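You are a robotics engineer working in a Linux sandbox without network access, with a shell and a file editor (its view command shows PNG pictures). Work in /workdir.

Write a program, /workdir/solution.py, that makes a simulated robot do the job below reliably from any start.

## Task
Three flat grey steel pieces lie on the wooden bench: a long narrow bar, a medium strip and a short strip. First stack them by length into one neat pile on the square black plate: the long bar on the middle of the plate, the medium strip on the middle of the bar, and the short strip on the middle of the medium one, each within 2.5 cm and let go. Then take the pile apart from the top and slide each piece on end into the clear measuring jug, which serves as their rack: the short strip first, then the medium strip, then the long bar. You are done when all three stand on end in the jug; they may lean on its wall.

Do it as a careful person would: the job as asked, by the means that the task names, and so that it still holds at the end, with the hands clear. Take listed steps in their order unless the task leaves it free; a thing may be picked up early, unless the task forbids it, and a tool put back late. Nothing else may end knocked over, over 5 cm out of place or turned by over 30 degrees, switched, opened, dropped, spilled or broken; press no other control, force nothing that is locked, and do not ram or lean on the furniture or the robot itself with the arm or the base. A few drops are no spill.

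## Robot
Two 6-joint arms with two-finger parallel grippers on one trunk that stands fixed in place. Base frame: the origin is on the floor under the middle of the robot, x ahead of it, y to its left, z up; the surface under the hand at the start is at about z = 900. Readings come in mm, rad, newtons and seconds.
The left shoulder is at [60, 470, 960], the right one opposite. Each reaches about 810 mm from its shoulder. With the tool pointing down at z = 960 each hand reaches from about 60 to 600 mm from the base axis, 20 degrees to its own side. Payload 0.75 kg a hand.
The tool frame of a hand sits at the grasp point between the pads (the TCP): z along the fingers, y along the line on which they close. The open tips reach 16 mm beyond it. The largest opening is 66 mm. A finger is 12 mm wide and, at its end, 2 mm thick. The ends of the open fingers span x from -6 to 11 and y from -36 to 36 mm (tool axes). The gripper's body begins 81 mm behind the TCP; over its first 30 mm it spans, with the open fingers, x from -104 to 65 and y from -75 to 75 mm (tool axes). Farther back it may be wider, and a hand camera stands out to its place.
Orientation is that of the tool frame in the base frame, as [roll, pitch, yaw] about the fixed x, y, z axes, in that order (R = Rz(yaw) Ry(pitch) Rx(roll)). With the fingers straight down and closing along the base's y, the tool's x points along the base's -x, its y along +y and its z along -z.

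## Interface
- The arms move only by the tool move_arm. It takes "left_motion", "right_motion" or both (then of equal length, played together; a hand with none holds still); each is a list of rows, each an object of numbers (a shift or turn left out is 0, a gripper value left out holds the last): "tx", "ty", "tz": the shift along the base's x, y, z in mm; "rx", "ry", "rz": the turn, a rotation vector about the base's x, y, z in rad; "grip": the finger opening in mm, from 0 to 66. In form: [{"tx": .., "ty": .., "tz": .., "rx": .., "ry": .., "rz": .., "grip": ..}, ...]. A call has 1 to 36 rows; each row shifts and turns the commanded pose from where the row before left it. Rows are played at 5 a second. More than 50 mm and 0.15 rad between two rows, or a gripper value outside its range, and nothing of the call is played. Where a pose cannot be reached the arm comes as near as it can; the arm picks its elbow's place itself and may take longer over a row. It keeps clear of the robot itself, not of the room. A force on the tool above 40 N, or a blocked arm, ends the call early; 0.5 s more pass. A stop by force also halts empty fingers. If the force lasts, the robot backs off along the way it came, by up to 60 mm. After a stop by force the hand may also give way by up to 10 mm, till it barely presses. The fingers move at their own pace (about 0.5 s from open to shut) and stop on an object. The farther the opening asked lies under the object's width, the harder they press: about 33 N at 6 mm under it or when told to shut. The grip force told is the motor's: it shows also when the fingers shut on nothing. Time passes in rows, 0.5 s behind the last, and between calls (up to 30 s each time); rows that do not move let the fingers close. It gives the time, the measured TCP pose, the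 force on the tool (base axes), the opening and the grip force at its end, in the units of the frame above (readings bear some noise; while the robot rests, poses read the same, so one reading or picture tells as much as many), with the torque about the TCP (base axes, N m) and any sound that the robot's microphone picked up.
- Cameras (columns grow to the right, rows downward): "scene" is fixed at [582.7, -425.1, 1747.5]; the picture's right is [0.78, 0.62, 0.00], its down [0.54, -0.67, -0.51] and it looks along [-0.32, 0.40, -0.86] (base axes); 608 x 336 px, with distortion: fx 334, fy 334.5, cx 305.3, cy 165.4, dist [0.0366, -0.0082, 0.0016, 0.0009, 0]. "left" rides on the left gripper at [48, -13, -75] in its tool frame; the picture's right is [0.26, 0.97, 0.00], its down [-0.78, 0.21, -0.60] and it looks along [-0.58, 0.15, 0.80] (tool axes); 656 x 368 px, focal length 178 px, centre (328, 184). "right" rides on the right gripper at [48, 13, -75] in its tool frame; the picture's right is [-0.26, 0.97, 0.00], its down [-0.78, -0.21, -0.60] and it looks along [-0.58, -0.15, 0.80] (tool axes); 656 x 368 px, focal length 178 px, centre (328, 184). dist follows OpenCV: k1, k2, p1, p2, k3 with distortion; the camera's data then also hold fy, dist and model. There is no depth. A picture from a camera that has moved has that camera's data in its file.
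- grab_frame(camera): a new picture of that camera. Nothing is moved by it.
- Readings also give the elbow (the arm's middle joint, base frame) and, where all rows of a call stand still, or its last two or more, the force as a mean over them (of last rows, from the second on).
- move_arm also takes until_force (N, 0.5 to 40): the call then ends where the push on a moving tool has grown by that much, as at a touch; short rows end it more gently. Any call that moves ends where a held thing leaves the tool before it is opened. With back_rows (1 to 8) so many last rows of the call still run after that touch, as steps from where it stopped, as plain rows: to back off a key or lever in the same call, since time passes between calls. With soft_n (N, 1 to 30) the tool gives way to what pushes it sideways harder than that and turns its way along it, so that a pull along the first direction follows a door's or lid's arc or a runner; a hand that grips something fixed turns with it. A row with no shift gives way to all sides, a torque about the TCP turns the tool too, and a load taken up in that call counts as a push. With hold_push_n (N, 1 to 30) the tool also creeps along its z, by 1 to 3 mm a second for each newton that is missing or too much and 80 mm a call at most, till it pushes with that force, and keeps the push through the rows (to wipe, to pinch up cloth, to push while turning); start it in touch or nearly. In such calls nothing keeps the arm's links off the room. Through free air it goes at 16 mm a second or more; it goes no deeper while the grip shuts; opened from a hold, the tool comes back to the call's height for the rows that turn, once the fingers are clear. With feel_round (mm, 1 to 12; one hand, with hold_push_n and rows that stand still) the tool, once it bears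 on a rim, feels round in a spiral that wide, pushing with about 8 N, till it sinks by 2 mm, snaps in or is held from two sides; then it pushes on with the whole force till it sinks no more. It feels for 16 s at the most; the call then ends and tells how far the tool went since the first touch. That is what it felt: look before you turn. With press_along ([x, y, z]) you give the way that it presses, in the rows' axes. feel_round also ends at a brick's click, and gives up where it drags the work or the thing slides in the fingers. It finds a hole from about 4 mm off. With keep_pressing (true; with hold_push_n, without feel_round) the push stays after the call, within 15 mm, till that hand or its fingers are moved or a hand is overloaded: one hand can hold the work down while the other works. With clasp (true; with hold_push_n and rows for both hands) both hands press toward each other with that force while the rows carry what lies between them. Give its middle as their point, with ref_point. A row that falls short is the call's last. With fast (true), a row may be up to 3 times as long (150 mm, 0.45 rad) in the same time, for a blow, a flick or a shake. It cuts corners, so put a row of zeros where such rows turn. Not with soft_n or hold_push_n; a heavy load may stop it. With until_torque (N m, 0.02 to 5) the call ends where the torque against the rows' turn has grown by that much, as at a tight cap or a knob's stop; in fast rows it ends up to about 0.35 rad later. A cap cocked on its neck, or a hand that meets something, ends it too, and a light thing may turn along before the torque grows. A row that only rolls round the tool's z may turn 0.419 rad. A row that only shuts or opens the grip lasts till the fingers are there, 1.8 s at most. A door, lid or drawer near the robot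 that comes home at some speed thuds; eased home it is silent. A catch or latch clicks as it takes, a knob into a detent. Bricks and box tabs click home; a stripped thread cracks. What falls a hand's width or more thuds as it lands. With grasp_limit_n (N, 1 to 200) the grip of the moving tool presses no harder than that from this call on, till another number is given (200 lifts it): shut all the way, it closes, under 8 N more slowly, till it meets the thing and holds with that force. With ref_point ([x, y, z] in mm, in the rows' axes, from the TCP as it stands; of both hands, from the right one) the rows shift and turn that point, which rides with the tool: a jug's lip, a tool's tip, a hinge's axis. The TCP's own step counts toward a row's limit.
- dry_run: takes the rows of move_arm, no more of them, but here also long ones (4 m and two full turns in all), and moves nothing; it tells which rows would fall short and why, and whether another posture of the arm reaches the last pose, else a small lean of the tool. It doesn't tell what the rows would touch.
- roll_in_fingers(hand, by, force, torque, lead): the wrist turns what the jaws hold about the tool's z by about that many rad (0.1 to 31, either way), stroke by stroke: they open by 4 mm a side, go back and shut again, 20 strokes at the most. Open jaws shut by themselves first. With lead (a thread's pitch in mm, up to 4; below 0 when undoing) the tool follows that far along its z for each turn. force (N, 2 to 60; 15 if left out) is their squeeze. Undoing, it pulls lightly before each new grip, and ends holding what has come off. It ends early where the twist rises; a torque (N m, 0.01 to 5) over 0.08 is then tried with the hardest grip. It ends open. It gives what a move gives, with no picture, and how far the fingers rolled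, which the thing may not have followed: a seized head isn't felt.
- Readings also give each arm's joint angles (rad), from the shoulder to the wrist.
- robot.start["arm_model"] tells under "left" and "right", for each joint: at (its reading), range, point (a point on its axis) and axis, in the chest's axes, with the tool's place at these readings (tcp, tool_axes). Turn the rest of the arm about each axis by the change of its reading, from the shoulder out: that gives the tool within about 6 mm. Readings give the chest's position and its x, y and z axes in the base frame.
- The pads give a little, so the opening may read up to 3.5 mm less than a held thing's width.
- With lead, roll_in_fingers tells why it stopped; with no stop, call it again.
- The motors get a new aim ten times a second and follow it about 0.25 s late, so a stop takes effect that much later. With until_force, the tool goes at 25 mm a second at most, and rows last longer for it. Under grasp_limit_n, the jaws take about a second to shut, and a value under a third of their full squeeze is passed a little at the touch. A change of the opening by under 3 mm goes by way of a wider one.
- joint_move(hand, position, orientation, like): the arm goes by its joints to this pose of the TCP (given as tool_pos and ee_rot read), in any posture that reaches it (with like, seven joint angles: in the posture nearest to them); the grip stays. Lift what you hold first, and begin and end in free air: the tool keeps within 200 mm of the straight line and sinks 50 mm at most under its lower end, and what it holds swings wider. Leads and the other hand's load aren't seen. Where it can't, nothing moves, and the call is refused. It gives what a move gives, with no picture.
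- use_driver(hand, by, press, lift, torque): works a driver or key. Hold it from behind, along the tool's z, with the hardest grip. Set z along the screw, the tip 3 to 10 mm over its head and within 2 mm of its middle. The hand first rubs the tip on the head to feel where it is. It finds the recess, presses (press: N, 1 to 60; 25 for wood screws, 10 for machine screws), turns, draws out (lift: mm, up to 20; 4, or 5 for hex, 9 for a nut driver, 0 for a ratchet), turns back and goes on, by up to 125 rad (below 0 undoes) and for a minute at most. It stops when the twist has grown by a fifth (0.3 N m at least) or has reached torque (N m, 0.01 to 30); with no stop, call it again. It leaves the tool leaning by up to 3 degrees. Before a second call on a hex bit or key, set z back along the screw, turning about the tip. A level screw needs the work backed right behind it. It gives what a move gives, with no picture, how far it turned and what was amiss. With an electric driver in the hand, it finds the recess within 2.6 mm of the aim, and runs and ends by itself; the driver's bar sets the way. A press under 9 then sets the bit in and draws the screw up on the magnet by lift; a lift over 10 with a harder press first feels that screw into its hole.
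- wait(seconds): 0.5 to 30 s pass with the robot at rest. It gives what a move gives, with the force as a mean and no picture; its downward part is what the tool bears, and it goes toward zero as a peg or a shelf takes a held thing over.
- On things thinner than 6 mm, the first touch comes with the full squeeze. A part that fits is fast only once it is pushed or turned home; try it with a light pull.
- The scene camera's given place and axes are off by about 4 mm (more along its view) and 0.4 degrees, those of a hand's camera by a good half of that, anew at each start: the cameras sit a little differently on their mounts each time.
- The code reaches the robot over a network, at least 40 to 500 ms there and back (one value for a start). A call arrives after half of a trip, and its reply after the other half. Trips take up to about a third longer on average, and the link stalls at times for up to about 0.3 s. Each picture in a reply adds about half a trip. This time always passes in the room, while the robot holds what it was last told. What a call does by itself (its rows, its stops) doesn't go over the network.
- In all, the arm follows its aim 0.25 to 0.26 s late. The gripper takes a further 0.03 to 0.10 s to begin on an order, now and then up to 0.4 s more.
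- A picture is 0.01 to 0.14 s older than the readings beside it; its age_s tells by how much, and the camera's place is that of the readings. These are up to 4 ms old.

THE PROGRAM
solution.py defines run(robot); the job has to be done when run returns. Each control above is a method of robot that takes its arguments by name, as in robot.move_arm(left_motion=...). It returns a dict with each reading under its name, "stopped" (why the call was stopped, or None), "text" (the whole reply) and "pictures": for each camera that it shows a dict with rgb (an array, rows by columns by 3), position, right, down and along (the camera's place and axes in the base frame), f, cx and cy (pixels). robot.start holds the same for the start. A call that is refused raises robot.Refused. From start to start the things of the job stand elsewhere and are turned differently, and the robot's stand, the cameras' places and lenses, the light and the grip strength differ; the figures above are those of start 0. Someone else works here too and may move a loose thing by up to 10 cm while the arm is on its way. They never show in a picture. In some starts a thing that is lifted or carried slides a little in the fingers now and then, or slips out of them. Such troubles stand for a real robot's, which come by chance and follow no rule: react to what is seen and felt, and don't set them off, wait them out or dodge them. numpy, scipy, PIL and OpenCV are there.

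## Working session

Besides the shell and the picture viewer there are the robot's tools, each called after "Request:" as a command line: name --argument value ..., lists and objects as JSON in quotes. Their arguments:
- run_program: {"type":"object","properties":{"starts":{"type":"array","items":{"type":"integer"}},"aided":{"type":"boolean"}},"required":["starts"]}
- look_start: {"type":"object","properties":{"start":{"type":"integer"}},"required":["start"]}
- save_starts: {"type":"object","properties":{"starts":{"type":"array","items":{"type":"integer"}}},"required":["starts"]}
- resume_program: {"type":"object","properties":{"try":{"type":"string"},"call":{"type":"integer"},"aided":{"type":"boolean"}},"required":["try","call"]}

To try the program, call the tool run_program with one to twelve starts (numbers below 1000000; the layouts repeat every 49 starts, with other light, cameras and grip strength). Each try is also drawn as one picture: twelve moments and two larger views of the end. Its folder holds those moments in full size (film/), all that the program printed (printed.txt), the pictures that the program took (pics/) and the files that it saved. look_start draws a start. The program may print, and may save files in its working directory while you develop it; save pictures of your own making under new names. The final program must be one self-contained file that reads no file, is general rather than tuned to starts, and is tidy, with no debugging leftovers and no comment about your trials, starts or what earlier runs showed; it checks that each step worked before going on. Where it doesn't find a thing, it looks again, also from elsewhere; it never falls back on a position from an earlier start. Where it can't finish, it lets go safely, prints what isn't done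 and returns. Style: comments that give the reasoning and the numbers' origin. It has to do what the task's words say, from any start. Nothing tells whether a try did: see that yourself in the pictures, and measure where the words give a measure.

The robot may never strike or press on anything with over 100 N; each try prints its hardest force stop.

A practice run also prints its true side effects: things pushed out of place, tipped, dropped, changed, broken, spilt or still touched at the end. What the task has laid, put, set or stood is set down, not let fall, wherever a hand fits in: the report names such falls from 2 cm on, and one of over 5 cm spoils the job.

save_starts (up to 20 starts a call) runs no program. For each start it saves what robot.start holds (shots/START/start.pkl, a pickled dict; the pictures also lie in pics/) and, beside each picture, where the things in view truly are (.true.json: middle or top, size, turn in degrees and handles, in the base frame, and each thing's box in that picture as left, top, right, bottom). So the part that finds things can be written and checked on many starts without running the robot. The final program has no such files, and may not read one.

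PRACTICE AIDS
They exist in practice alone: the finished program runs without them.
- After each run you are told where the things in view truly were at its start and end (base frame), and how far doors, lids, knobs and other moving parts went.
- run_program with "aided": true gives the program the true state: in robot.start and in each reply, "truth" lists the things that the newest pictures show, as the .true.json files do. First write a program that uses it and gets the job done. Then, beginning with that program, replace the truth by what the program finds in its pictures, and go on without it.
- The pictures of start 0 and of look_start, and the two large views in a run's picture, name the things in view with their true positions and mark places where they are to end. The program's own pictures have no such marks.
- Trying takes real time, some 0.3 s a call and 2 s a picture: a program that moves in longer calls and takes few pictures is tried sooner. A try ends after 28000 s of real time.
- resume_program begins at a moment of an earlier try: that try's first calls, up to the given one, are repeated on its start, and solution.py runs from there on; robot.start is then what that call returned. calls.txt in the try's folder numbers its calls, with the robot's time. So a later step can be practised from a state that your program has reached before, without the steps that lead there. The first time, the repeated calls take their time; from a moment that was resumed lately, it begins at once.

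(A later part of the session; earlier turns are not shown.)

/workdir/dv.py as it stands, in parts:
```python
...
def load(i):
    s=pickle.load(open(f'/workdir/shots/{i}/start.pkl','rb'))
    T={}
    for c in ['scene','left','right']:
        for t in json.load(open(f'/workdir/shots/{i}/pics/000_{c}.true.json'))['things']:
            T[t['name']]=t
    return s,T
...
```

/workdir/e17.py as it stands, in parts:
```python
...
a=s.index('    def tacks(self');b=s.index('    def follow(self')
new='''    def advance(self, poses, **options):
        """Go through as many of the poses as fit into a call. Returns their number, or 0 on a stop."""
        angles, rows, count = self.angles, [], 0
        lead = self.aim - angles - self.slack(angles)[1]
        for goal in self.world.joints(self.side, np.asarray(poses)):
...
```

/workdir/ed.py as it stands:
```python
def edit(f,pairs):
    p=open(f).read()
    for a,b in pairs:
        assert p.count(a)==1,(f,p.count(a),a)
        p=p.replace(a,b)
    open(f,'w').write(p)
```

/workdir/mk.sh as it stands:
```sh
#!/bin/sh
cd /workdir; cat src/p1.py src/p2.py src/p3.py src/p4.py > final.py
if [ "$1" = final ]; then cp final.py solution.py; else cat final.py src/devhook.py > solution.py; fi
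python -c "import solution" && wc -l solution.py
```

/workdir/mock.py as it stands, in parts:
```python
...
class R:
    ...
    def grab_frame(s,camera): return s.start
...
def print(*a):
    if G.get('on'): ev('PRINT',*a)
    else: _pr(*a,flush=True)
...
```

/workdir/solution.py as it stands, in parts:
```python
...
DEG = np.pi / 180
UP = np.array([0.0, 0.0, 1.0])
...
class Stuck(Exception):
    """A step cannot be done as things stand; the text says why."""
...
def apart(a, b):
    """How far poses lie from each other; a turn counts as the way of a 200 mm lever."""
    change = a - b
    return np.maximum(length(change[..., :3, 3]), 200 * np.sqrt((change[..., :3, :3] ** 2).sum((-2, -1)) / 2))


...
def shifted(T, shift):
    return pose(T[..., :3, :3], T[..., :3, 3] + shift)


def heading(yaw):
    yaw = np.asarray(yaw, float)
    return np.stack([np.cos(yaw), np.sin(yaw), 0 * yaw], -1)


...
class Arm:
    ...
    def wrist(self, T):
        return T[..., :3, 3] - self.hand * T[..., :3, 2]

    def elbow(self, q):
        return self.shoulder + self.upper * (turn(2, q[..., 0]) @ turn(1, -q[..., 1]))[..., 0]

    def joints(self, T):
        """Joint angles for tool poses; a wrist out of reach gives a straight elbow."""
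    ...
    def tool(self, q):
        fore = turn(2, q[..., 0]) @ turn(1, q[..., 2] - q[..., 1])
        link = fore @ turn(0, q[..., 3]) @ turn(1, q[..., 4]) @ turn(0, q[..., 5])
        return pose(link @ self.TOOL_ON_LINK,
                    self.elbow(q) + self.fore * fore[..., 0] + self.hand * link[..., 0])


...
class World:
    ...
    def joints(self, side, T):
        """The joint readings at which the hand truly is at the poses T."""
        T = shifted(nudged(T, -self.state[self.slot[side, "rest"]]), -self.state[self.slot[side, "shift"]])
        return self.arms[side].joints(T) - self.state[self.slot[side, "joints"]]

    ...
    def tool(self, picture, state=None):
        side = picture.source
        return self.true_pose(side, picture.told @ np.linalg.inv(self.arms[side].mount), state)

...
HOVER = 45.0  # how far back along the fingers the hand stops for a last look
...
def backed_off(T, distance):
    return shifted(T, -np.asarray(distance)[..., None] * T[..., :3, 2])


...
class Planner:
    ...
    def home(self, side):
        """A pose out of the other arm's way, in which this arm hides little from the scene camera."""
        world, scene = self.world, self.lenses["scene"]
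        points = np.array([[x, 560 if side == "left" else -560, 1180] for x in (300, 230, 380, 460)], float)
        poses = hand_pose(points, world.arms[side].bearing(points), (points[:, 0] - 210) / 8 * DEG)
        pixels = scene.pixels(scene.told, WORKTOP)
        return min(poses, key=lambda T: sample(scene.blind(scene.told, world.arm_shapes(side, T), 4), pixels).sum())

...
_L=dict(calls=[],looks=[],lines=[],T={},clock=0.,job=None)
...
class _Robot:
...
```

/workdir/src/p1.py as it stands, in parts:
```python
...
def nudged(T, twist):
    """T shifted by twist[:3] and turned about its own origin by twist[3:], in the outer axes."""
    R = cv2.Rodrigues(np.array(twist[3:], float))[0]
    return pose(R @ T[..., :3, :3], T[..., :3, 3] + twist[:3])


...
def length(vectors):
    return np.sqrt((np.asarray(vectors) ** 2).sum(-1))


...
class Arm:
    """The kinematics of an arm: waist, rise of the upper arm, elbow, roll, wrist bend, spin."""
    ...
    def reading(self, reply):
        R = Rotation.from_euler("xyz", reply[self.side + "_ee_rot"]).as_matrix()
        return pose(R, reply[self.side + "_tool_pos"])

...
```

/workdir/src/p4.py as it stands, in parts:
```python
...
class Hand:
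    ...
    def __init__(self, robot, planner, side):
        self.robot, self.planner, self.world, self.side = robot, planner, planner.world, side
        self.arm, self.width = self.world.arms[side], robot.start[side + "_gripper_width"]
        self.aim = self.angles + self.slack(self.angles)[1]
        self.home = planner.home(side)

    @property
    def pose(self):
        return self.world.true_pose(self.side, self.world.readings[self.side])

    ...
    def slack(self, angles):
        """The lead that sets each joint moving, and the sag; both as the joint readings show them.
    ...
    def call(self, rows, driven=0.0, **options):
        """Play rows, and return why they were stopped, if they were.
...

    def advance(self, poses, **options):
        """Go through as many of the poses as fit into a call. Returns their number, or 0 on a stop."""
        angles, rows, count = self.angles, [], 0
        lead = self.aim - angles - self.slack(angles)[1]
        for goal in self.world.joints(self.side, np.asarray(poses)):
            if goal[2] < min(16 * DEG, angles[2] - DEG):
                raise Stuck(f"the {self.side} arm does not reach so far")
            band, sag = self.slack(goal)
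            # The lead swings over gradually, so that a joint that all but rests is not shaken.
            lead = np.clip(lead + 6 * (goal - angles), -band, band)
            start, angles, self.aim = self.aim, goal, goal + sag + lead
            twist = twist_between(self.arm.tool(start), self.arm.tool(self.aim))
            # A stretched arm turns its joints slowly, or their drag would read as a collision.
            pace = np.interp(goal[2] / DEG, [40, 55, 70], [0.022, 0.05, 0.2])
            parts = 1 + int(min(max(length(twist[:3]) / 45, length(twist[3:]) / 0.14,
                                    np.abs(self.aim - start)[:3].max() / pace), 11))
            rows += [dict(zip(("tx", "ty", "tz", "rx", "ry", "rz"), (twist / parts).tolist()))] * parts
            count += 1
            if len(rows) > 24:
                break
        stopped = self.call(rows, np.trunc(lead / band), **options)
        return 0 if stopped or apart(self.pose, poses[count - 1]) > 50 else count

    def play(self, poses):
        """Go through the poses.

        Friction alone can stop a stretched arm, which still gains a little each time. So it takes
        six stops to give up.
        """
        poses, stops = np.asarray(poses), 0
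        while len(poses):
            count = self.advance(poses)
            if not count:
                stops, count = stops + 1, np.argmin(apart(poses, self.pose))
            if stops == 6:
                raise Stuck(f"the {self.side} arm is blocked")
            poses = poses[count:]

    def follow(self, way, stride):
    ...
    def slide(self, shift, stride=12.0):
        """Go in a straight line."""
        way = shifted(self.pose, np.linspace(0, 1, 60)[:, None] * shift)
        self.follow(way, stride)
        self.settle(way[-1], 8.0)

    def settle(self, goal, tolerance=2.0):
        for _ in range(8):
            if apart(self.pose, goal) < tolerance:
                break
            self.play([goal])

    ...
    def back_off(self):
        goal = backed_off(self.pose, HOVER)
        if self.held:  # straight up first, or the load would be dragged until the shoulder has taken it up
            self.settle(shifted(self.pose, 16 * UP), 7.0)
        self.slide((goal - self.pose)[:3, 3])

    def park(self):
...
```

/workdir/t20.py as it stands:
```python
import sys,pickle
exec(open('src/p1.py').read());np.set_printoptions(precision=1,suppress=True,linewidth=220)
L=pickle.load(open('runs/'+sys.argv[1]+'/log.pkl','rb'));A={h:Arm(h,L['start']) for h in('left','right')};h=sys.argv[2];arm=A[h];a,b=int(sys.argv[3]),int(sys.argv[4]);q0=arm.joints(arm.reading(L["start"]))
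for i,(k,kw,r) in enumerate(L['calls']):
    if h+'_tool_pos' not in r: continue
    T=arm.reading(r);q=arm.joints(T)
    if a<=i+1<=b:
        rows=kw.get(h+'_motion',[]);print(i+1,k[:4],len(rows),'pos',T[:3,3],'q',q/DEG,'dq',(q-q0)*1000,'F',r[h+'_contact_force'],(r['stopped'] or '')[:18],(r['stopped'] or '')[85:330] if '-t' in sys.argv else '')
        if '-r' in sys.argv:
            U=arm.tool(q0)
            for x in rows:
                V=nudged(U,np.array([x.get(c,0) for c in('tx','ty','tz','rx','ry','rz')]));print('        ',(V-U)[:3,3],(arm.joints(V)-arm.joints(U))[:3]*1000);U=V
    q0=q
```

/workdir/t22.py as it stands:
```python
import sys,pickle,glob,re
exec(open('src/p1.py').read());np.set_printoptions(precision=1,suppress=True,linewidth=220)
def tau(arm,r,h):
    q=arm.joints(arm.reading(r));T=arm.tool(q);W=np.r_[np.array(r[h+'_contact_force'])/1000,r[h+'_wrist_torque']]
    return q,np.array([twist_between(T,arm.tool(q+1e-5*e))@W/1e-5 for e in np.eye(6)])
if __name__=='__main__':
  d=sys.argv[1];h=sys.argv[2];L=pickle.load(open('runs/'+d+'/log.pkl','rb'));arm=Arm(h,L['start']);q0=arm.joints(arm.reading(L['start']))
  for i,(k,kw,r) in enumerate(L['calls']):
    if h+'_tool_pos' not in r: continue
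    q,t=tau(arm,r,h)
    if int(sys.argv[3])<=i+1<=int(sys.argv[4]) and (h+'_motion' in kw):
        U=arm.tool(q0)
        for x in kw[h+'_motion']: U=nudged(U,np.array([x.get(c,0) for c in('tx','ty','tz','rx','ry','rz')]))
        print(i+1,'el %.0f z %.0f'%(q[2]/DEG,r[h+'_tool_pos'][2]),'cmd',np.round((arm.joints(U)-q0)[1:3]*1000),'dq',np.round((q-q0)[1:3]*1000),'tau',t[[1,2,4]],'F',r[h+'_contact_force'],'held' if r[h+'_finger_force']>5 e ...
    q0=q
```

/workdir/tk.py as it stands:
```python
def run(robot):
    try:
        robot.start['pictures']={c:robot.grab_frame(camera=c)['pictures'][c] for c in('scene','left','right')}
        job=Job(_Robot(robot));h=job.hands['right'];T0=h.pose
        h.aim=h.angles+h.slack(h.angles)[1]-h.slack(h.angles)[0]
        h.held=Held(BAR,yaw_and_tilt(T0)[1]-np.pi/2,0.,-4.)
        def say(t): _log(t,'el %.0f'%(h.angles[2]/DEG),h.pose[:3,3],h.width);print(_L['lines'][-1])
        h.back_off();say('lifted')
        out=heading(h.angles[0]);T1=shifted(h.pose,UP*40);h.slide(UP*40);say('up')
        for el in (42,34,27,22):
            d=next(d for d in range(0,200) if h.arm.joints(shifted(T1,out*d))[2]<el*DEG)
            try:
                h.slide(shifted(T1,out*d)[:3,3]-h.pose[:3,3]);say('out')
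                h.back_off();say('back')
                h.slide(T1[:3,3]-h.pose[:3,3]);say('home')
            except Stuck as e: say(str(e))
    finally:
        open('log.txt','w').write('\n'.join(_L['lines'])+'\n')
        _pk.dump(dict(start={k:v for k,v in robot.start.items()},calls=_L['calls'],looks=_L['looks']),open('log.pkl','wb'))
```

```bash
cd /workdir; export OMP_NUM_THREADS=1; python t21.py 2>&1 | tail -90; cat mock.py
```

```text
010_start13 402 l held row 3 / 26 el0 33 el1 34 dq [10. 15.] [11. 16.] z 1069
010_start13 404 l held row 5 / 5 el0 34 el1 37 dq [27. 25.] [20. 18.] z 1054
   010_start13 stops 2 {'l': '24.5', 'r': '25.8'} min [(23, 28, 0), (28, 35, 0), (33, 21, 1), (33, 23, 0)]
011_start0 156 l held row 1 / 1 el0 13 el1 19 dq [42. 91.] [42. 91.] z 1026
011_start0 255 r held row 4 / 4 el0 33 el1 35 dq [24. 20.] [23. 18.] z 935
   011_start0 stops 2 {'l': '21.5', 'r': '26.3'} min [(4, 18, 1), (32, 34, 0), (36, 26, 0), (36, 34, 0)]
011_start13 175 l held row 3 / 3 el0 35 el1 35 dq [ 20. -12.] [17.  0.] z 942
011_start13 177 l held row 4 / 4 el0 35 el1 37 dq [21. 10.] [20.  8.] z 943
   011_start13 stops 2 {'l': '25.0', 'r': '25.0'} min [(33, 30, 0), (36, 20, 1), (36, 26, 1), (37, 12, 0)]
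013_start0 334 l held row 3 / 3 el0 3 el1 2 dq [-35. -37.] [-17.   0.] z 984
013_start0 339 l held row 11 / 12 el0 5 el1 18 dq [12. 23.] [12. 22.] z 955
013_start0 341 l held row 4 / 4 el0 18 el1 21 dq [25. 27.] [24. 24.] z 950
013_start0 343 l held row 3 / 3 el0 21 el1 22 dq [30. 21.] [27. 16.] z 945
013_start0 345 l held row 3 / 3 el0 22 el1 24 dq [28. 13.] [25.  8.] z 949
013_start0 349 l held row 3 / 10 el0 26 el1 27 dq [15. 26.] [15. 25.] z 990
   013_start0 stops 7 {'l': '1.3', 'r': '25.2'} min [(5, -9, 0), (6, -15, 0), (6, -11, 0), (6, -4, 0)]
   013_start13 stops 0 {'l': '27.0', 'r': '27.2'} min [(42, 29, 0), (42, 31, 1), (44, 23, 0), (46, 31, 1)]
   013_start17 stops 0 {'l': '24.8', 'r': '28.7'} min [(49, 29, 0), (51, 26, 0), (52, 21, 0), (52, 28, 0)]
   013_start5 stops 0 {'l': '23.2', 'r': '22.6'} min [(46, 28, 1), (47, 4, 1), (48, 27, 1), (49, 26, 0)]
   017_start0 stops 0 {'l': '26.9', 'r': '25.3'} min [(39, 32, 1), (44, 25, 0), (45, 24, 0), (45, 27, 0)]
   017_start17 stops 0 {'l': '24.0', 'r': '29.0'} min [(38, 31, 1), (50, 21, 0), (50, 29, 0), (51, 24, 0)]
   017_start32 stops 0 {'l': '22.1', 'r': '30.3'} min [(38, 26, 1), (43, 26, 0), (48, 23, 0), (51, 19, 0)]
017_start6 175 l held row 4 / 13 el0 20 el1 25 dq [18. 30.] [17. 28.] z 1045
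017_start6 177 l held row 6 / 10 el0 24 el1 30 dq [23. 24.] [22. 22.] z 1040
017_start6 179 l held row 5 / 8 el0 30 el1 33 dq [24. 13.] [24. 40.] z 1047
   017_start6 stops 3 {'l': '24.8', 'r': '26.5'} min [(39, 39, 1), (40, 36, 1), (43, 33, 1), (50, 27, 0)]
   018_start1 stops 0 {'l': '28.5', 'r': '25.8'} min [(38, 27, 0), (48, 22, 1), (48, 30, 1), (49, 26, 0)]
018_start17 206 r held row 4 / 4 el0 49 el1 55 dq [34. 38.] [33. 36.] z 937
018_start17 210 r held row 1 / 1 el0 58 el1 58 dq [53. 12.] [53. 12.] z 937
018_start17 212 r held row 2 / 2 el0 58 el1 58 dq [46.  8.] [42. -0.] z 937
018_start17 217 r held row 2 / 2 el0 58 el1 59 dq [47. 13.] [43.  6.] z 937
018_start17 220 r held row 1 / 1 el0 59 el1 59 dq [49.  3.] [49.  3.] z 937
018_start17 222 r held row 2 / 2 el0 59 el1 59 dq [44.  4.] [40. -4.] z 937
   018_start17 stops 36 {'l': '23.9', 'r': '29.6'} min [(39, 30, 0), (41, 30, 0), (43, 20, 0), (44, 27, 0)]
018_start41 218 r held row 2 / 2 el0 57 el1 56 dq [66.  2.] [8. 0.] z 948
018_start41 220 r held row 3 / 3 el0 56 el1 57 dq [50. 13.] [  8. -11.] z 942
018_start41 222 r held row 3 / 3 el0 57 el1 57 dq [50. -3.] [ 8. -1.] z 942
018_start41 224 r held row 3 / 3 el0 57 el1 57 dq [49. -4.] [ 8. -1.] z 942
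018_start41 228 r held row 2 / 2 el0 56 el1 56 dq [61. -7.] [ 7. -3.] z 949
018_start41 231 r held row 1 / 1 el0 56 el1 55 dq [69.  5.] [69.  5.] z 949
   018_start41 stops 23 {'l': '27.2', 'r': '27.8'} min [(38, 21, 1), (39, 30, 0), (54, 24, 0), (54, 25, 0)]
   018_start6 stops 0 {'l': '25.6', 'r': '27.1'} min [(49, 27, 0), (51, 20, 0), (51, 28, 0), (51, 28, 1)]
   019_start0 stops 0 {'l': '22.2', 'r': '24.1'} min [(44, 25, 0), (58, 21, 0)]
   019_start41 stops 0 {'l': '25.3', 'r': '28.4'} min [(39, 30, 0), (55, 26, 0), (62, 22, 0)]
020_start17 319 r held row 4 / 4 el0 43 el1 51 dq [33. 36.] [32. 34.] z 933
020_start17 321 r held row 10 / 10 el0 51 el1 50 dq [36. -7.] [-44.  41.] z 931
020_start17 323 r held row 10 / 10 el0 50 el1 49 dq [36. -7.] [-44.  41.] z 931
020_start17 325 r held row 9 / 9 el0 49 el1 49 dq [36. -7.] [-44.  41.] z 931
020_start17 483 r held row 4 / 4 el0 44 el1 52 dq [33. 37.] [32. 34.] z 923
020_start17 485 r held row 10 / 10 el0 52 el1 51 dq [37. -7.] [-44.  42.] z 921
   020_start17 stops 21 {'l': '22.3', 'r': '28.4'} min [(31, 33, 1), (35, 31, 0), (38, 29, 0), (43, 29, 0)]
   020_start36 stops 0 {'l': '23.0', 'r': '25.0'} min [(46, 29, 0), (49, 22, 0), (50, 18, 0), (50, 25, 0)]
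   020_start38 stops 0 {'l': '19.9', 'r': '19.5'} min [(41, 24, 0), (52, 13, 0), (53, 13, 0), (53, 14, 0)]
   020_start41 stops 0 {'l': '27.6', 'r': '30.0'} min [(39, 30, 0), (40, 33, 0), (43, 32, 0), (44, 31, 0)]
Traceback (most recent call last):
  File "/workdir/t21.py", line 8, in <module>
    A={h:Arm(h,L['start']) for h in('left','right')};q0={h:a.joints(a.reading(L['start'])) for h,a in A.items()};ns=0;fr={'left':[],'right':[]}
         ~~~^^^^^^^^^^^^^^
  File "<string>", line 165, in __init__
KeyError: 'left'
"""Logic test with a kinematic stand-in: python mock.py first last seed [-q] [-n: no troubles] [-v]"""
import sys,time,traceback,copy
exec(open('final.py').read())
from dv import load
np.set_printoptions(precision=1,suppress=True,linewidth=200)
TN={BAR:'sawn flat bar',MEDIUM:'long butt strip',SHORT:'short butt strip',PLATE:'scaly cover plate',JUG:'water jug'}
def tplace(T,n):
    t=T[TN[n]];c=np.array(t['centre'],float);a=np.radians(t['yaw'])
    if n==JUG:c=c-14.5*heading(a)
    return np.array([c[0],c[1],a])
G={}
def ev(*a):
    G['ev'].append(' '.join(str(x) for x in a))
    if '-v' in sys.argv: print('   ',*a)
class R:
    Refused=RuntimeError
    def __init__(s,start): s.start=start
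    def grab_frame(s,camera): return s.start
def sync(w):
    t=G['t'];w.lying={}
    for n in t.lying: w.put(n,t.place(n),1.)
    w.handle_votes=-20.*(np.abs(wrap(BEARINGS-t.place(JUG)[2]))>6*DEG)
def study(w,pic,wanted):
    sync(w);return {n for n in wanted if n in G['t'].lying}
World.study=study
World.gauge=lambda w,pic,held,sw:held
Hand.picture=lambda s:type('P',(),{})()
Hand.slack=lambda s,a:(np.full(6,1e-9),np.zeros(6))
def free(t,n,pl):
    p=Planner(t,{});pts=carry(pose(turn(2,pl[2]),pl*[1,1,0]+UP*935),body(n,(12,3,1))) if n!=JUG else pl*[1,1,0]+ring(62,935)
    if pts[:,0].min()<290 or pts[:,0].max()>(700 if n!=JUG else 680) or np.abs(pts[:,1]).max()>520: return False
    if n!=JUG and p.jug_distance(pts).min()<5: return False
    return all(t.gap(o,pts).min()>4 for o in t.flat_things([n]))
def disturb():
    t,rng=G['t'],G['rng']
    for _ in range(50):
        n=rng.choice([n for n in t.lying if n==JUG or (t.lying[n][0]==BENCH and not t.lying_on(n))])
        pl=t.place(n)+np.r_[heading(rng.uniform(0,7))[:2]*rng.uniform(40,100),rng.uniform(-.4,.4)]
        if free(t,n,pl): t.put(n,pl,1.);ev('MOVED',n,pl);return
def call(s,rows,driven=0.,**o):
    w,t,rng=s.world,G['t'],G['rng'];G['calls']+=1
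    if 'grip' in rows[0]:
        g=rows[0]['grip'];s.width=g
        if g==0:
            if not s.held:
                tips=carry(s.pose,Held.TIPS[None])[0]
                n=[n for n in t.flat_things([PLATE]) if t.gap(n,tips)<0][-1];del t.lying[n];s.width=SIZE[n][1]
            else: s.width=SIZE[s.held.name][1]
        return None
    T=w.readings[s.side];p=Planner(t,{})
    for r in rows:
        T=nudged(T,np.array([r.get(k,0) for k in('tx','ty','tz','rx','ry','rz')]))
        ins=length((carry(T,Held.TIPS[None])[0]-t.frame(JUG)[:3,3])[:2])<50;room=p.room(s.side,T,s.width,s.held,ins)
        wh=lambda:'/'.join([f.name for f in traceback.extract_stack() if f.filename=='<string>'][3:-2])
        if room<G['room']: G['room']=float(room);G['rw']=wh()+' z%.0f w%.0f t%.0f'%(T[2,3],s.width,yaw_and_tilt(T)[1]/DEG)
        if G['calls']>12 and p.strain(s.side,T)>G['strain']: G['strain']=float(p.strain(s.side,T));G['sw']=wh()
    w.readings[s.side]=T;s.aim=s.angles
    if s.held and len(rows)>2 and rng.random()<G['slip'] and p.floor_room(T,None)>10:
        n=s.held.name;c=(T@s.held.frame)[:3,3];s.held=None;w.lose(n,c);s.width=0
        if length((c-t.place(JUG))[:2])<45: ev('SLIP into jug',n)
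        else:
            for k in range(200):
                pl=np.r_[c[:2]+rng.normal(size=2)*(20+k/3),rng.uniform(0,3.2)]
                if free(t,n,pl) or (k<3 and t.gap(PLATE,pl)<-20): break
            t.put(n,pl,1.);ev('SLIP',n,pl)
        raise Stuck(f"the {n} has slipped out of the fingers")
Hand.call=call
def lower(s,way,probe,beyond,push=3.5):
    s.advance([way(10.)]);s.advance([way(0.)]);return 0.
Hand.lower=lower
_tr=Hand.travel
def travel(s,goal):
    if G['moves'] and G['rng'].random()<.06 and apart(s.pose,goal)>100: G['moves']-=1;disturb()
    _tr(s,goal)
Hand.travel=travel
World.feel=lambda *a:None
_lg=Job.let_go
def let_go(s,h):
    f=h.pose@h.held.frame;G['t'].put(h.held.name,[f[0,3],f[1,3],np.arctan2(f[1,0],f[0,0])],1.);_lg(s,h)
Job.let_go=let_go
_sh=Job.drag
def drag(s,side,n,which):
    ev('drag',side,n,which)
    def p2(m,pl): G['t'].moved_to(m,pl);World.moved_to(s.world,m,pl)
    s.world.moved_to=p2
    try:_sh(s,side,n,which)
    finally: del s.world.moved_to
Job.drag=drag
_pk=Job.pick
def pick(s,side,n,off,onward=0.):
    ev('pick',side[0],n[:3],'end' if off else 'mid',s.world.place(n)*[1,1,1/DEG],'%.0f'%s.planner.picks(side,n,off)[1].min());G['picks']+=1;_pk(s,side,n,off,onward)
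Job.pick=pick
_pr=print
def print(*a):
    if G.get('on'): ev('PRINT',*a)
    else: _pr(*a,flush=True)
def ev(*a): G['ev'].append(' '.join(str(x) for x in a))
if __name__=='__main__':
  a,b,seed=map(int,sys.argv[1:4]);step=2 if '-2' in sys.argv else 1
  for i in range(a,b+1,step):
    s,T=load(i);t=World({h:Arm(h,s) for h in('left','right')})
    for n in (PLATE,JUG)+PIECES: t.put(n,tplace(T,n),1.)
    t.handle_votes=-20.*(np.abs(wrap(BEARINGS-t.place(JUG)[2]))>6*DEG)
    q='-n' not in sys.argv;G.update(t=t,rng=np.random.default_rng(seed*100+i),ev=[],calls=0,room=99.,strain=0.,picks=0,slip=.02*q,moves=2*q,on=True);t0=time.time()
    try: run(R(s))
    except Exception: ev(traceback.format_exc())
    G['on']=False;ok=any('Done' in e for e in G['ev'])
    other=[e for e in G['ev'] if 'PRINT' in e and not any(k in e for k in('Done','slipped','has moved from'))]
    if not ok or other or G['room']<3 or G['strain']>100 or G['picks']>10 or '-v' in sys.argv: print(i,'ok' if ok else 'FAIL','picks',G['picks'],'calls',G['calls'],'room %.0f %s strain %.0f %s'%(G['room'],G['rw']*(G['room']<3),G['strain'],G['sw']*(G['strain']>100)),'%.0fs'%(time.time()-t0),'drag'*any('drag' in e for e in G['ev']),*[o[20:] for o in other[:2]])
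    if not ok or '-v' in sys.argv:
        for e in G['ev'][-(60 if '-v' in sys.argv else 14):]: print('     ',e[-600:])
```

```bash
cd /workdir; mkdir -p bak/c8; cp src/*.py bak/c8/; cat > e18.py <<'E'
from ed import edit
edit('src/p4.py',[
('''        self.home = planner.home(side)
''','''        self.home = planner.home(side)
        self.stretched = 47 * DEG  # with the elbow bent less than this, a load is drawn in joint by joint
'''),
('''    def advance(self, poses, **options):
        """Go through as many of the poses as fit into a call. Returns their number, or 0 on a stop."""
        angles, rows, count = self.angles, [], 0
        lead = self.aim - angles - self.slack(angles)[1]
        for goal in self.world.joints(self.side, np.asarray(poses)):
''','''    def drive(self, goals, idle=None, **options):
        """Go through as many sets of joint angles as fit into a call. Returns their number, or 0 on a stop.

        The joint `idle` is left without a lead.
        """
        angles, rows, count = self.angles, [], 0
        lead = self.aim - angles - self.slack(angles)[1]
        for goal in goals:
'''),
('''            lead = np.clip(lead + 6 * (goal - angles), -band, band)
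''','''            lead = np.where(np.arange(6) == idle, -band / 4, np.clip(lead + 6 * (goal - angles), -band, band))
'''),
('''        stopped = self.call(rows, np.trunc(lead / band), **options)
        return 0 if stopped or apart(self.pose, poses[count - 1]) > 50 else count

    def play(self, poses):
        """Go through the poses.

        Friction alone can stop a stretched arm, which still gains a little each time. So it takes
        six stops to give up.
        """
        poses, stops = np.asarray(poses), 0
        while len(poses):
            count = self.advance(poses)
            if not count:
                stops, count = stops + 1, np.argmin(apart(poses, self.pose))
            if stops == 6:
                raise Stuck(f"the {self.side} arm is blocked")
            poses = poses[count:]
''','''        return 0 if self.call(rows, np.trunc(lead / band), **options) else count

    def advance(self, poses, **options):
        """Like drive, through poses. Ending far from them counts as a stop."""
        count = self.drive(self.world.joints(self.side, np.asarray(poses)), **options)
        return 0 if apart(self.pose, poses[count - 1]) > 50 else count

    def draw_in(self, goal):
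        """Turn first the shoulder to its goal, which takes the hand above its way, and then the elbow.

        Returns whether that went without a stop.
        """
        arm, end = self.arm, self.arm.tool(goal)
        for joint, idle in ((1, 2), (2, 1)):
            for _ in range(4):
                stage = arm.tool(np.where(np.arange(6) == idle, self.angles, goal))
                stage = arm.joints(shifted(end, arm.wrist(stage) - arm.wrist(end)))
                if not self.drive(np.linspace(self.angles, stage, 4), idle):
                    return False
                if self.angles[joint] > goal[joint] - 0.012:
                    break
        return True

    def play(self, poses):
        """Go through the poses.

        When a stretched arm pulls a load in, the friction of shoulder and elbow adds up to a reading
        of about the 40 N that stop a move. There they take turns, and it takes six stops to give up.
        """
        poses, stops = np.asarray(poses), 0
        while len(poses):
            goals = self.world.joints(self.side, poses)
            before = np.r_[self.angles[None], goals[:-1]]
            stiff = ((goals - before)[:, 1:3] > [-0.004, 0]).all(1) & (before[:, 2] < self.stretched) & bool(self.held)
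            if stiff[0]:
                count = 1 + np.cumprod(stiff[1:] & (apart(poses[1:], self.pose) < 70)).sum()
                count *= self.draw_in(goals[count - 1])
            else:
                count = self.advance(poses[:np.cumprod(~stiff).sum()])
            if not count:
                stops, count = stops + 1, np.argmin(apart(poses, self.pose))
                if self.held and self.angles[2] < 58 * DEG:  # this arm has more friction than most
                    self.stretched = max(self.stretched, self.angles[2] + 6 * DEG)
            if stops == 6:
                raise Stuck(f"the {self.side} arm is blocked")
            poses = poses[count:]
'''),
('''        goal = backed_off(self.pose, HOVER)
        if self.held:  # straight up first, or the load would be dragged until the shoulder has taken it up
            self.settle(shifted(self.pose, 16 * UP), 7.0)
        self.slide((goal - self.pose)[:3, 3])
''','''        if self.held:  # straight up first, or the load would be dragged until the shoulder has taken it up
            self.settle(shifted(self.pose, 22 * UP), 7.0)
        self.slide(-(0.6 if self.held else 1) * HOVER * self.pose[:3, 2])
'''),
])
E
python e18.py; ./mk.sh; cat tk.py >> solution.py
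```

```text
2225 solution.py
```

Request:
resume_program --try "020_start17" --call 482 --aided true

```text
start 17: the program crashed; ended at 692 s after 25 calls; force stops 8, the hardest at 40 N; side effects: burr bar is still touched; picture: runs/025_start17/film.png
truly, at the start (base frame, mm): sawn flat bar middle [637.0, -246.0, 905.0], turned -180.0 degrees; scaly cover plate middle [612.0, -94.0, 903.0], turned -158.0 degrees; long butt strip middle [562.0, -341.0, 904.0], turned -180.0 degrees; short butt strip middle [607.0, 320.0, 904.0], turned -180.0 degrees; water jug middle [596.0, 189.0, 972.0], turned 170.0 degrees
truly, at the end (base frame, mm): sawn flat bar middle [600.0, -103.0, 911.0], turned -144.0 degrees; scaly cover plate middle [612.0, -94.0, 903.0], turned -159.0 degrees; long butt strip middle [619.0, 185.0, 969.0], turned 151.0 degrees; short butt strip middle [623.0, 186.0, 953.0], turned -36.0 degrees; jug top [612.0, 186.0, 904.0], turned 172.0 degrees; tin of primer middle [800.0, -60.0, 958.0], turned -180.0 degrees; lid middle [800.0, -60.0, 1019.0], turned -180.0 degrees; vice jaw middle [305.0, 720.0, 970.0], slid to -0.0 (shut 0.0, open 80.0); water jug middle [598.0, 189.0, 972.0], turned 172.0 degrees; vice screw bar middle [230.0, 720.0, 946.0], turned to -0.0 degrees (shut 0.0, open 200.0); steel offcut middle [785.0, 137.0, 918.0], turned 30.0 degrees; steel offcut middle [837.0, 136.0, 918.0], turned -40.0 degrees; scrap dish middle [810.0, 160.0, 921.0], turned -180.0 degrees; steel offcut middle [787.0, 183.0, 918.0], turned -110.0 degrees; steel offcut middle [834.0, 183.0, 918.0], turned -180.0 degrees; sanding block middle [845.0, -450.0, 915.0], turned -180.0 degrees
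truly, parts that move: vice jaw slides from 0 (shut) to 80 (open) mm: -0 at the start, -0 to -0 on the way, -0 at the end; vice screw bar turns from 0 (shut) to 200 (open) degrees: -0 at the start, -0 to -0 on the way, -0 at the end
Traceback (most recent call last):
  File "solution.py", line 2233, in run
    h.back_off();say('lifted')
    ~~~~~~~~~~^^
  File "solution.py", line 1581, in back_off
    self.slide(-(0.6 if self.held else 1) * HOVER * self.pose[:3, 2])
    ~~~~~~~~~~^^^^^^^^^^^^^^^^^^^^^^^^^^^^^^^^^^^^^^^^^^^^^^^^^^^^^^^
  File "solution.py", line 1563, in slide
    self.follow(way, stride)
    ~~~~~~~~~~~^^^^^^^^^^^^^
  File "solution.py", line 1558, in follow
    self.play(chunk)
    ~~~~~~~~~^^^^^^^
  File "solution.py", line 1546, in play
    raise Stuck(f"the {self.side} arm is blocked")
<run_path>.Stuck: the right arm is blocked
```

```bash
cd /workdir; export OMP_NUM_THREADS=1; python t22.py 025_start17 right 1 30;  python t20.py 025_start17 right 1 14 -r
```

```text
1 el 42 z 926 cmd [ 78. -37.] dq [ -4. -39.] tau [-10.4   5.5   0.8] F [4.3, 2.0, -16.5] held 
2 el 41 z 935 cmd [26.  4.] dq [  1. -18.] tau [-10.6   4.   -0.1] F [13.1, 8.2, -15.6] held 
3 el 41 z 938 cmd [21. 12.] dq [ 2. -9.] tau [-1.7  3.1  1.9] F [-10.4, -7.0, -2.7] held STOP
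5 el 41 z 933 cmd [69. 15.] dq [-1.  7.] tau [-6.7  0.2 -2. ] F [18.5, 12.9, -10.3] held 
6 el 42 z 932 cmd [21. 13.] dq [1. 7.] tau [ 1.  -2.2 -1.3] F [8.4, 5.2, 1.8] held STOP
8 el 42 z 930 cmd [69.  9.] dq [-0.  3.] tau [-8.5  2.4 -0.9] F [13.1, 9.2, -13.4] held 
9 el 41 z 937 cmd [21.  5.] dq [  0. -15.] tau [-11.3   4.7  -0.2] F [10.0, 6.6, -17.8] held 
10 el 41 z 937 cmd [102.  37.] dq [1. 1.] tau [-0.4  0.1 -0. ] F [0.7, 0.4, -0.6] held STOP
12 el 42 z 929 cmd [142.  23.] dq [-0.  6.] tau [ 0.9 -2.  -1.2] F [7.2, 5.3, 1.7] held STOP
14 el 42 z 924 cmd [143.  24.] dq [2. 6.] tau [ 0.3 -0.6 -0.2] F [2.0, 2.2, 0.9] held STOP
16 el 42 z 932 cmd [69. 10.] dq [ 1. -7.] tau [-9.3  5.4  1.5] F [2.6, 1.3, -13.4] held 
17 el 43 z 930 cmd [100.  37.] dq [ 2. 11.] tau [-0.1 -0.7 -0.4] F [4.2, 2.8, 0.2] held STOP
19 el 43 z 923 cmd [139.  23.] dq [-1.  5.] tau [-1.5  1.9  1.1] F [-4.4, -2.2, -1.8] held STOP
21 el 43 z 923 cmd [141.  24.] dq [6. 5.] tau [ 0.8 -0.3  0.3] F [0.0, 0.5, 2.2] held STOP
1 move 3 pos [610.3 -96.  926. ] q [34.2 34.2 42.4 -0.1 46.4 -5. ] dq [  0.4  -4.  -38.5  -4.9  76.5   4.3] F [4.3, 2.0, -16.5]  
         [-0.7 -0.5 19.8] [ 0.  28.8 -6.9]
         [-0.7 -0.5 19.8] [  0.   25.9 -12.3]
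         [-0.7 -0.5 19.8] [  0.   22.9 -17.9]
2 move 1 pos [613.8 -91.8 935.3] q [34.2 34.3 41.4  0.5 45.8 -5. ] dq [  0.1   1.1 -17.7  10.2 -10.2   0.4] F [13.1, 8.2, -15.6]  
         [ 2.9  3.5 19. ] [-0.5 26.   4.2]
3 move 4 pos [614.3 -93.4 938.4] q [34.3 34.4 40.9 -0.3 46.6 -4.9] dq [  0.6   1.7  -8.8 -14.1  14.1   1.1] F [-10.4, -7.0, -2.7] stopped in row 4 ( 
         [-0.8 -0.6 -2.6] [ 0.  -1.   4.4]
         [-0.7 -2.   2.7] [0.1 6.9 2. ]
         [-0.2 -0.6  3.8] [-0.1  7.4  2.6]
         [-0.2 -0.6  3.8] [-0.1  7.4  2.6]
4 wait 0 pos [614.1 -93.4 937.6] q [34.3 34.4 41.1 -0.3 46.5 -4.9] dq [ 0.2  0.4  3.3 -0.2 -3.   0.3] F [-10.4, -7.8, -3.9]  
5 move 5 pos [610.2 -93.1 933.1] q [34.3 34.3 41.5  0.7 47.1 -5.1] dq [-0.4 -0.6  7.  18.5 10.3 -2.7] F [18.5, 12.9, -10.3]  
         [-0.9 -0.6 -2.5] [ 0.  -0.4  5.4]
         [-0.4  0.3 12.8] [-0.2 21.4  4.1]
         [-0.4  0.3 12.8] [-0.2 20.2  1.9]
         [-0.5 -0.2 13.4] [-0.4 21.8  3.1]
         [-0.2  0.   3.6] [-0.4  5.8  0.8]
6 move 4 pos [610.6 -93.2 932.1] q [34.3 34.4 41.9  0.6 46.5 -4.9] dq [ 0.1  1.   6.7 -2.5 -9.9  3.6] F [8.4, 5.2, 1.8] stopped in row 3 ( 
         [-0.8 -0.6 -2.6] [ 0.  -1.   4.4]
         [ 1.5 -0.9  4.4] [-0.1  7.2  2.8]
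         [ 1.  -0.2  4.5] [-0.2  7.2  2.8]
         [ 1.  -0.2  4.5] [-0.2  7.2  2.8]
7 wait 0 pos [610.2 -93.4 930.8] q [34.2 34.4 42.1  0.7 46.4 -5. ] dq [-0.6 -0.2  3.1  3.  -1.2 -2.6] F [2.8, 2.9, -0.9]  
8 move 3 pos [611.6 -94.3 930.3] q [34.2 34.4 42.2  0.1 46.  -5.2] dq [  0.3  -0.4   2.7 -11.9  -7.5  -2.7] F [13.1, 9.2, -13.4]  
         [ 0.8 -0.2 14.9] [-0.1 24.7  6. ]
         [ 0.8 -0.2 14.9] [-0.1 23.1  3. ]
         [ 0.8 -0.2 14.9] [-0.1 21.4  0.2]
9 move 1 pos [614.3 -92.2 937.1] q [34.3 34.4 41.4 -0.  45.8 -5. ] dq [  0.5   0.4 -14.8  -1.   -2.8   2.3] F [10.0, 6.6, -17.8]  
         [ 0.8  1.2 13.5] [-0.9 21.3  5. ]
10 move 7 pos [613.9 -92.9 936.8] q [34.3 34.4 41.4 -0.1 46.1 -5.2] dq [-0.3  0.7  0.9 -1.   3.6 -3. ] F [0.7, 0.4, -0.6] stopped in row 3 ( 
         [-0.8 -0.6 -2.6] [ 0.  -1.   4.4]
         [-2.8 -1.9  7.2] [ 0.  17.3  5.8]
         [-2.8 -1.9  7.2] [ 0.  16.7  4.7]
         [-2.4 -1.6  7.7] [ 0.  17.5  6. ]
         [-2.4 -1.6  7.7] [ 0.  16.9  4.9]
         [-2.6 -1.7  7.6] [ 0.  17.4  5.9]
         [-2.6 -1.7  7.6] [ 0.  16.9  4.8]
11 wait 0 pos [613.2 -92.7 936.1] q [34.3 34.5 41.6  0.1 46.  -5.2] dq [ 0.1  0.8  3.3  3.4 -1.   0.9] F [3.6, 2.0, -0.2]  
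12 move 9 pos [607.8 -96.9 929.2] q [34.3 34.5 42.  -0.1 47.9 -5. ] dq [ 0.2 -0.4  6.4 -4.  34.1  2. ] F [7.2, 5.3, 1.7] stopped in row 7 ( 
         [-0.9 -0.6 -2.5] [ 0.  -0.4  5.4]
         [-1.4 -0.9 11.5] [ 0.1 21.9  5.7]
         [-1.4 -0.9 11.5] [ 0.1 20.9  3.7]
         [-1.4 -0.9 11.5] [ 0.1 20.   1.7]
         [-1.4 -0.9 11.5] [ 0.1 19.  -0.2]
         [-2.3 -1.5  7.6] [ 0.2 15.5  2.4]
         [-2.3 -1.5  7.6] [ 0.2 14.9  1.3]
         [-2.5 -1.6  7.5] [ 0.2 15.4  2.3]
         [-2.5 -1.6  7.5] [ 0.2 14.9  1.3]
13 wait 0 pos [607.7 -96.7 928.4] q [34.3 34.5 42.1  0.1 47.7 -5.2] dq [-0.4 -0.1  2.9  3.1 -3.8 -2.3] F [-4.2, -1.5, -1.6]  
14 move 8 pos [ 603.6 -100.1  924.5] q [34.3 34.6 42.5 -0.1 49.2 -5.1] dq [-0.1  2.   5.9 -2.8 24.9  0.8] F [2.0, 2.2, 0.9] stopped in row 6 ( 
         [-1.  -0.6 -2.5] [ 0.  -0.4  5.4]
         [-1.2 -0.7 15.9] [ 0.2 29.2  7.2]
         [-1.2 -0.7 15.9] [ 0.2 27.4  3.6]
         [-1.2 -0.7 15.9] [ 0.3 25.6  0.1]
         [-1.5 -0.8  8.5] [ 0.4 15.7  2.5]
         [-1.5 -0.8  8.5] [ 0.4 15.1  1.4]
         [-1.7 -0.9  8.5] [ 0.4 15.6  2.4]
         [-1.7 -0.9  8.5] [ 0.4 15.1  1.3]
```

```bash
cd /workdir; export OMP_NUM_THREADS=1; cat > t24.py <<'E'
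import sys,pickle,glob,re
exec(open('src/p1.py').read());np.set_printoptions(precision=1,suppress=True,linewidth=220)
from t22 import tau
rec=[]
for d in sorted(glob.glob('runs/*/log.pkl')):
    if not 10<=int(d[5:8])<=20: continue
    L=pickle.load(open(d,'rb'))
    if not isinstance(L,dict) or 'calls' not in L or 'left' not in L['start']['pictures']: continue
    A={h:Arm(h,L['start']) for h in('left','right')};q0={h:a.joints(a.reading(L['start'])) for h,a in A.items()}
    for i,(k,kw,r) in enumerate(L['calls']):
        if 'left_tool_pos' not in r: continue
        q={h:a.joints(a.reading(r)) for h,a in A.items()};h='left' if 'left_motion' in kw else 'right' if 'right_motion' in kw else None
        if h:
            arm=A[h];U=arm.tool(q0[h])
            for x in kw[h+'_motion']: U=nudged(U,np.array([x.get(c,0) for c in('tx','ty','tz','rx','ry','rz')]))
            cmd=(arm.joints(U)-q0[h])[1]*1000;dq=(q[h]-q0[h])[1]*1000;T=arm.reading(r)
            held=r[h+'_finger_force']>5 and r[h+'_gripper_width']>20
            if cmd>15: rec.append((d[5:-8],i+1,h[0],held,r[h+'_gripper_width'],length((T[:3,3]-arm.shoulder)[:2]),length((arm.wrist(T)-arm.shoulder)[:2]),q[h][2]/DEG,cmd,dq,tau(arm,r,h)[1][1],bool(r['stopped']),T[2,3]))
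        q0=q
pickle.dump(rec,open('dev/lifts.pkl','wb'))
for x in sorted([x for x in rec if x[3] and x[5]>640],key=lambda x:(x[0],x[1])): print('%s %d %s %d w%.0f r%.0f rw%.0f el%.0f cmd%.0f dq%.0f tau%.1f stop%d z%.0f'%x)
E
python t24.py > o1.txt; wc -l o1.txt; awk '{print}' o1.txt | cut -c1-90 | head -150
```

```text
62 o1.txt
010_start13 276 l 1 w50 r641 rw548 el33 cmd63 dq26 tau-4.6 stop0 z1001
010_start13 401 l 1 w50 r651 rw529 el33 cmd31 dq-3 tau-2.8 stop0 z1069
010_start13 402 l 1 w50 r660 rw529 el34 cmd437 dq4 tau-5.5 stop1 z1069
010_start13 404 l 1 w50 r650 rw527 el37 cmd114 dq19 tau-5.0 stop1 z1054
011_start0 217 l 1 w50 r645 rw560 el37 cmd70 dq19 tau-2.1 stop0 z946
011_start0 255 r 1 w50 r644 rw565 el35 cmd133 dq27 tau-3.1 stop1 z935
011_start13 220 l 1 w50 r642 rw552 el36 cmd109 dq52 tau-1.0 stop0 z950
011_start13 221 l 1 w50 r644 rw543 el36 cmd63 dq46 tau-3.7 stop0 z979
011_start13 222 l 1 w50 r641 rw533 el37 cmd57 dq50 tau0.1 stop0 z1006
011_start13 223 l 1 w50 r642 rw528 el34 cmd43 dq18 tau-8.2 stop0 z1038
013_start0 339 l 1 w50 r646 rw578 el18 cmd152 dq58 tau-4.0 stop1 z955
013_start0 341 l 1 w50 r644 rw577 el21 cmd106 dq18 tau-3.6 stop1 z950
013_start0 343 l 1 w50 r642 rw576 el22 cmd89 dq6 tau-3.5 stop1 z945
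013_start0 345 l 1 w50 r642 rw574 el24 cmd84 dq19 tau-3.5 stop1 z949
013_start0 446 l 1 w50 r648 rw575 el10 cmd187 dq71 tau8.8 stop0 z985
013_start0 447 l 1 w50 r649 rw583 el10 cmd136 dq-49 tau4.7 stop0 z958
013_start0 448 l 1 w50 r649 rw585 el10 cmd289 dq-11 tau4.1 stop0 z950
013_start0 449 l 1 w50 r649 rw585 el10 cmd276 dq-6 tau3.7 stop0 z950
013_start0 450 l 1 w50 r649 rw585 el10 cmd305 dq-1 tau0.2 stop1 z949
017_start17 219 r 1 w50 r652 rw519 el55 cmd159 dq91 tau-3.5 stop0 z950
017_start17 220 r 1 w50 r642 rw506 el58 cmd65 dq62 tau-3.3 stop0 z969
017_start6 100 r 1 w50 r664 rw549 el44 cmd17 dq-0 tau2.3 stop0 z939
018_start17 91 r 1 w50 r645 rw522 el51 cmd15 dq-2 tau-6.0 stop0 z965
018_start17 206 r 1 w50 r653 rw521 el55 cmd162 dq74 tau-2.5 stop1 z937
018_start17 208 r 1 w50 r650 rw519 el56 cmd82 dq10 tau-4.4 stop0 z937
018_start17 209 r 1 w50 r641 rw513 el58 cmd75 dq23 tau-3.7 stop0 z937
018_start17 210 r 1 w50 r641 rw513 el58 cmd53 dq2 tau-2.2 stop1 z937
018_start17 212 r 1 w50 r640 rw513 el58 cmd88 dq0 tau-2.6 stop1 z937
018_start17 214 r 1 w50 r640 rw512 el58 cmd87 dq1 tau-9.4 stop0 z937
018_start17 215 r 1 w50 r641 rw513 el58 cmd51 dq-3 tau1.0 stop1 z937
018_start17 227 r 1 w50 r643 rw511 el58 cmd38 dq1 tau-12.9 stop0 z949
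018_start17 228 r 1 w50 r641 rw512 el58 cmd34 dq-4 tau-2.9 stop1 z945
018_start17 230 r 1 w50 r642 rw512 el58 cmd79 dq-1 tau-8.5 stop0 z943
018_start17 231 r 1 w50 r641 rw512 el58 cmd43 dq1 tau-16.4 stop0 z943
018_start17 232 r 1 w50 r644 rw513 el57 cmd42 dq-4 tau-0.8 stop1 z948
018_start17 237 r 1 w50 r642 rw513 el58 cmd49 dq0 tau-15.9 stop0 z943
018_start17 499 l 1 w50 r641 rw525 el52 cmd134 dq79 tau-3.0 stop0 z941
018_start17 500 l 1 w50 r656 rw519 el52 cmd53 dq37 tau-5.1 stop0 z977
018_start17 502 l 1 w50 r687 rw521 el51 cmd68 dq-5 tau0.3 stop1 z1013
018_start17 504 l 1 w50 r682 rw515 el53 cmd74 dq29 tau-3.8 stop0 z1023
018_start17 512 l 1 w50 r666 rw496 el63 cmd89 dq42 tau-7.2 stop0 z1054
018_start17 735 r 1 w30 r644 rw527 el53 cmd161 dq89 tau-0.5 stop1 z924
018_start17 737 r 1 w30 r647 rw528 el52 cmd67 dq1 tau-4.4 stop0 z929
018_start17 738 r 1 w30 r642 rw527 el53 cmd67 dq0 tau-4.9 stop1 z922
018_start17 740 r 1 w30 r641 rw526 el54 cmd106 dq7 tau0.8 stop1 z921
018_start41 622 l 1 w30 r641 rw464 el60 cmd95 dq31 tau-4.6 stop0 z1114
018_start41 638 l 1 w30 r641 rw451 el50 cmd23 dq1 tau-0.3 stop0 z1213
018_start6 236 r 1 w50 r643 rw517 el54 cmd153 dq96 tau-3.5 stop0 z961
018_start6 349 r 1 w50 r642 rw519 el54 cmd155 dq99 tau-5.0 stop0 z947
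020_start17 170 r 1 w50 r645 rw523 el50 cmd47 dq-2 tau-1.0 stop0 z971
020_start17 205 r 1 w50 r650 rw515 el56 cmd160 dq99 tau-2.3 stop0 z953
020_start17 206 r 1 w50 r642 rw505 el59 cmd57 dq52 tau-3.1 stop0 z970
020_start17 319 r 1 w50 r650 rw531 el51 cmd157 dq80 tau-2.1 stop1 z933
020_start17 321 r 1 w50 r649 rw533 el50 cmd35 dq-7 tau-4.5 stop1 z931
020_start17 323 r 1 w50 r649 rw535 el49 cmd42 dq-6 tau-4.2 stop1 z931
020_start17 325 r 1 w50 r650 rw535 el49 cmd49 dq2 tau-3.8 stop1 z931
020_start17 483 r 1 w30 r648 rw531 el52 cmd161 dq83 tau-1.8 stop1 z923
020_start17 485 r 1 w30 r646 rw531 el51 cmd33 dq-0 tau-4.1 stop1 z921
020_start17 487 r 1 w30 r649 rw533 el51 cmd36 dq-6 tau-2.0 stop1 z921
020_start17 489 r 1 w30 r651 rw536 el50 cmd43 dq-8 tau-2.5 stop1 z921
020_start41 311 l 1 w50 r657 rw534 el34 cmd24 dq1 tau5.6 stop0 z1026
020_start41 536 l 1 w30 r651 rw503 el42 cmd33 dq-0 tau3.0 stop0 z1085
```

```bash
cd /workdir; export OMP_NUM_THREADS=1; python t20.py 020_start17 right 470 483 | cut -c1-200; cat > tk2.py <<'E'
def run(robot):
    try:
        robot.start['pictures']={c:robot.grab_frame(camera=c)['pictures'][c] for c in('scene','left','right')}
        R=_Robot(robot);arm=Arm('right',robot.start);r=robot.start
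        def show(t,r):
            T=arm.reading(r);q=arm.joints(T);F=np.array(r['right_contact_force'])
            print(t,'q',np.round(q[[1,2,4]]*1000),'z %.1f'%T[2,3],'Fr %.1f Fz %.1f'%(F@heading(q[0]),F[2]),'M',r['right_wrist_torque'],(r['stopped'] or '')[:30] if 'stopped' in r else '')
        show('start',r)
        def step(a):
            nonlocal r
            T=arm.reading(r);q=arm.joints(T);ax=heading(q[0]-np.pi/2)*a
            r=R.move_arm(right_motion=[dict(rx=ax[0],ry=ax[1],rz=0.)],ref_point=(arm.shoulder-T[:3,3]).tolist())
        tot=0
        for a in [.012]*16+[-.012]*9+[.012]*9:
            step(a);tot+=a;show('%.0f'%(tot*1000),r)
    finally:
        open('log.txt','w').write('\n'.join(_L['lines'])+'\n')
        _pk.dump(dict(start={k:v for k,v in robot.start.items()},calls=_L['calls'],looks=_L['looks']),open('log.pkl','wb'))
E
./mk.sh; cat tk2.py >> solution.py
```

```text
470 move 1 pos [617.  -92.7 930.1] q [34.2 34.7 44.  -0.4 41.8 -4.7] dq [-0.6 -0.4 -1.1  2.3  1.7 -3.8] F [22.2, 13.8, 4.0]  
471 move 5 pos [ 595.3 -108.1  952. ] q [34.1 41.8 52.4 -0.2 41.3 -4.7] dq [ -1.4 124.4 146.1   2.5  -9.3   0.2] F [23.6, 16.8, 0.5]  
472 move 1 pos [ 593.5 -109.   951.1] q [34.1 41.9 52.5 -0.1 41.9 -4.7] dq [-0.1  1.7  1.8  2.7 10.3  0.4] F [-2.3, -0.5, -7.6]  
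473 move 1 pos [ 601.7 -101.6  948.3] q [34.2 39.9 49.9 -0.  41.2 -4.7] dq [  2.  -35.6 -45.1   1.4 -11.5  -1.2] F [-20.0, -12.9, -2.6]  
474 move 1 pos [ 598.7 -103.5  940.1] q [34.2 39.8 50.9  0.2 41.2 -5.1] dq [-0.4 -1.6 17.3  3.  -0.8 -5.4] F [23.6, 17.3, -1.1]  
475 move 1 pos [606.8 -99.1 934.4] q [34.2 37.8 48.7 -0.4 40.5 -4.5] dq [  0.7 -35.1 -38.  -10.5 -11.5  10.2] F [-19.8, -13.3, -1.0]  
476 move 1 pos [607.6 -99.3 932. ] q [34.1 37.4 48.4  0.2 40.7 -4.9] dq [-3.2 -6.5 -5.2 11.7  2.5 -7.7] F [-22.0, -14.9, -2.2]  
477 move 1 pos [609.4 -96.6 926.5] q [34.2 36.1 46.9 -0.2 41.4 -4.5] dq [  3.3 -22.7 -26.7  -7.2  12.7   7.5] F [-22.8, -16.9, -3.1]  
478 move 1 pos [613.2 -93.6 925. ] q [34.3 35.1 45.4 -0.2 41.4 -4.7] dq [  0.7 -18.3 -25.6  -0.7  -0.1  -4. ] F [-23.4, -15.8, -1.9]  
479 move 1 pos [614.1 -94.1 923.4] q [34.2 34.9 45.4 -0.1 41.2 -4.9] dq [-1.7 -3.4 -0.9  1.6 -2.5 -2.5] F [-17.2, -11.2, 1.9]  
480 move 1 pos [614.6 -92.9 920.6] q [34.1 34.2 44.4  0.4 41.9 -5.1] dq [ -0.6 -12.  -16.    8.5  11.7  -3.4] F [-24.2, -16.8, -2.2]  
482 move 1 pos [614.9 -92.  920.6] q [34.2 34.  44.2  0.3 42.  -5. ] dq [ 1.  -2.9 -4.9 -0.8  1.   1.5] F [-7.6, -5.8, 4.6]  
483 move 4 pos [ 596.4 -106.4  922.8] q [34.1 38.8 51.7  0.3 41.1 -5.2] dq [ -2.2  83.1 131.4  -0.8 -14.4  -3.3] F [-5.2, -4.5, -3.0] stopped in row 4 ( 
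2225 solution.py
```

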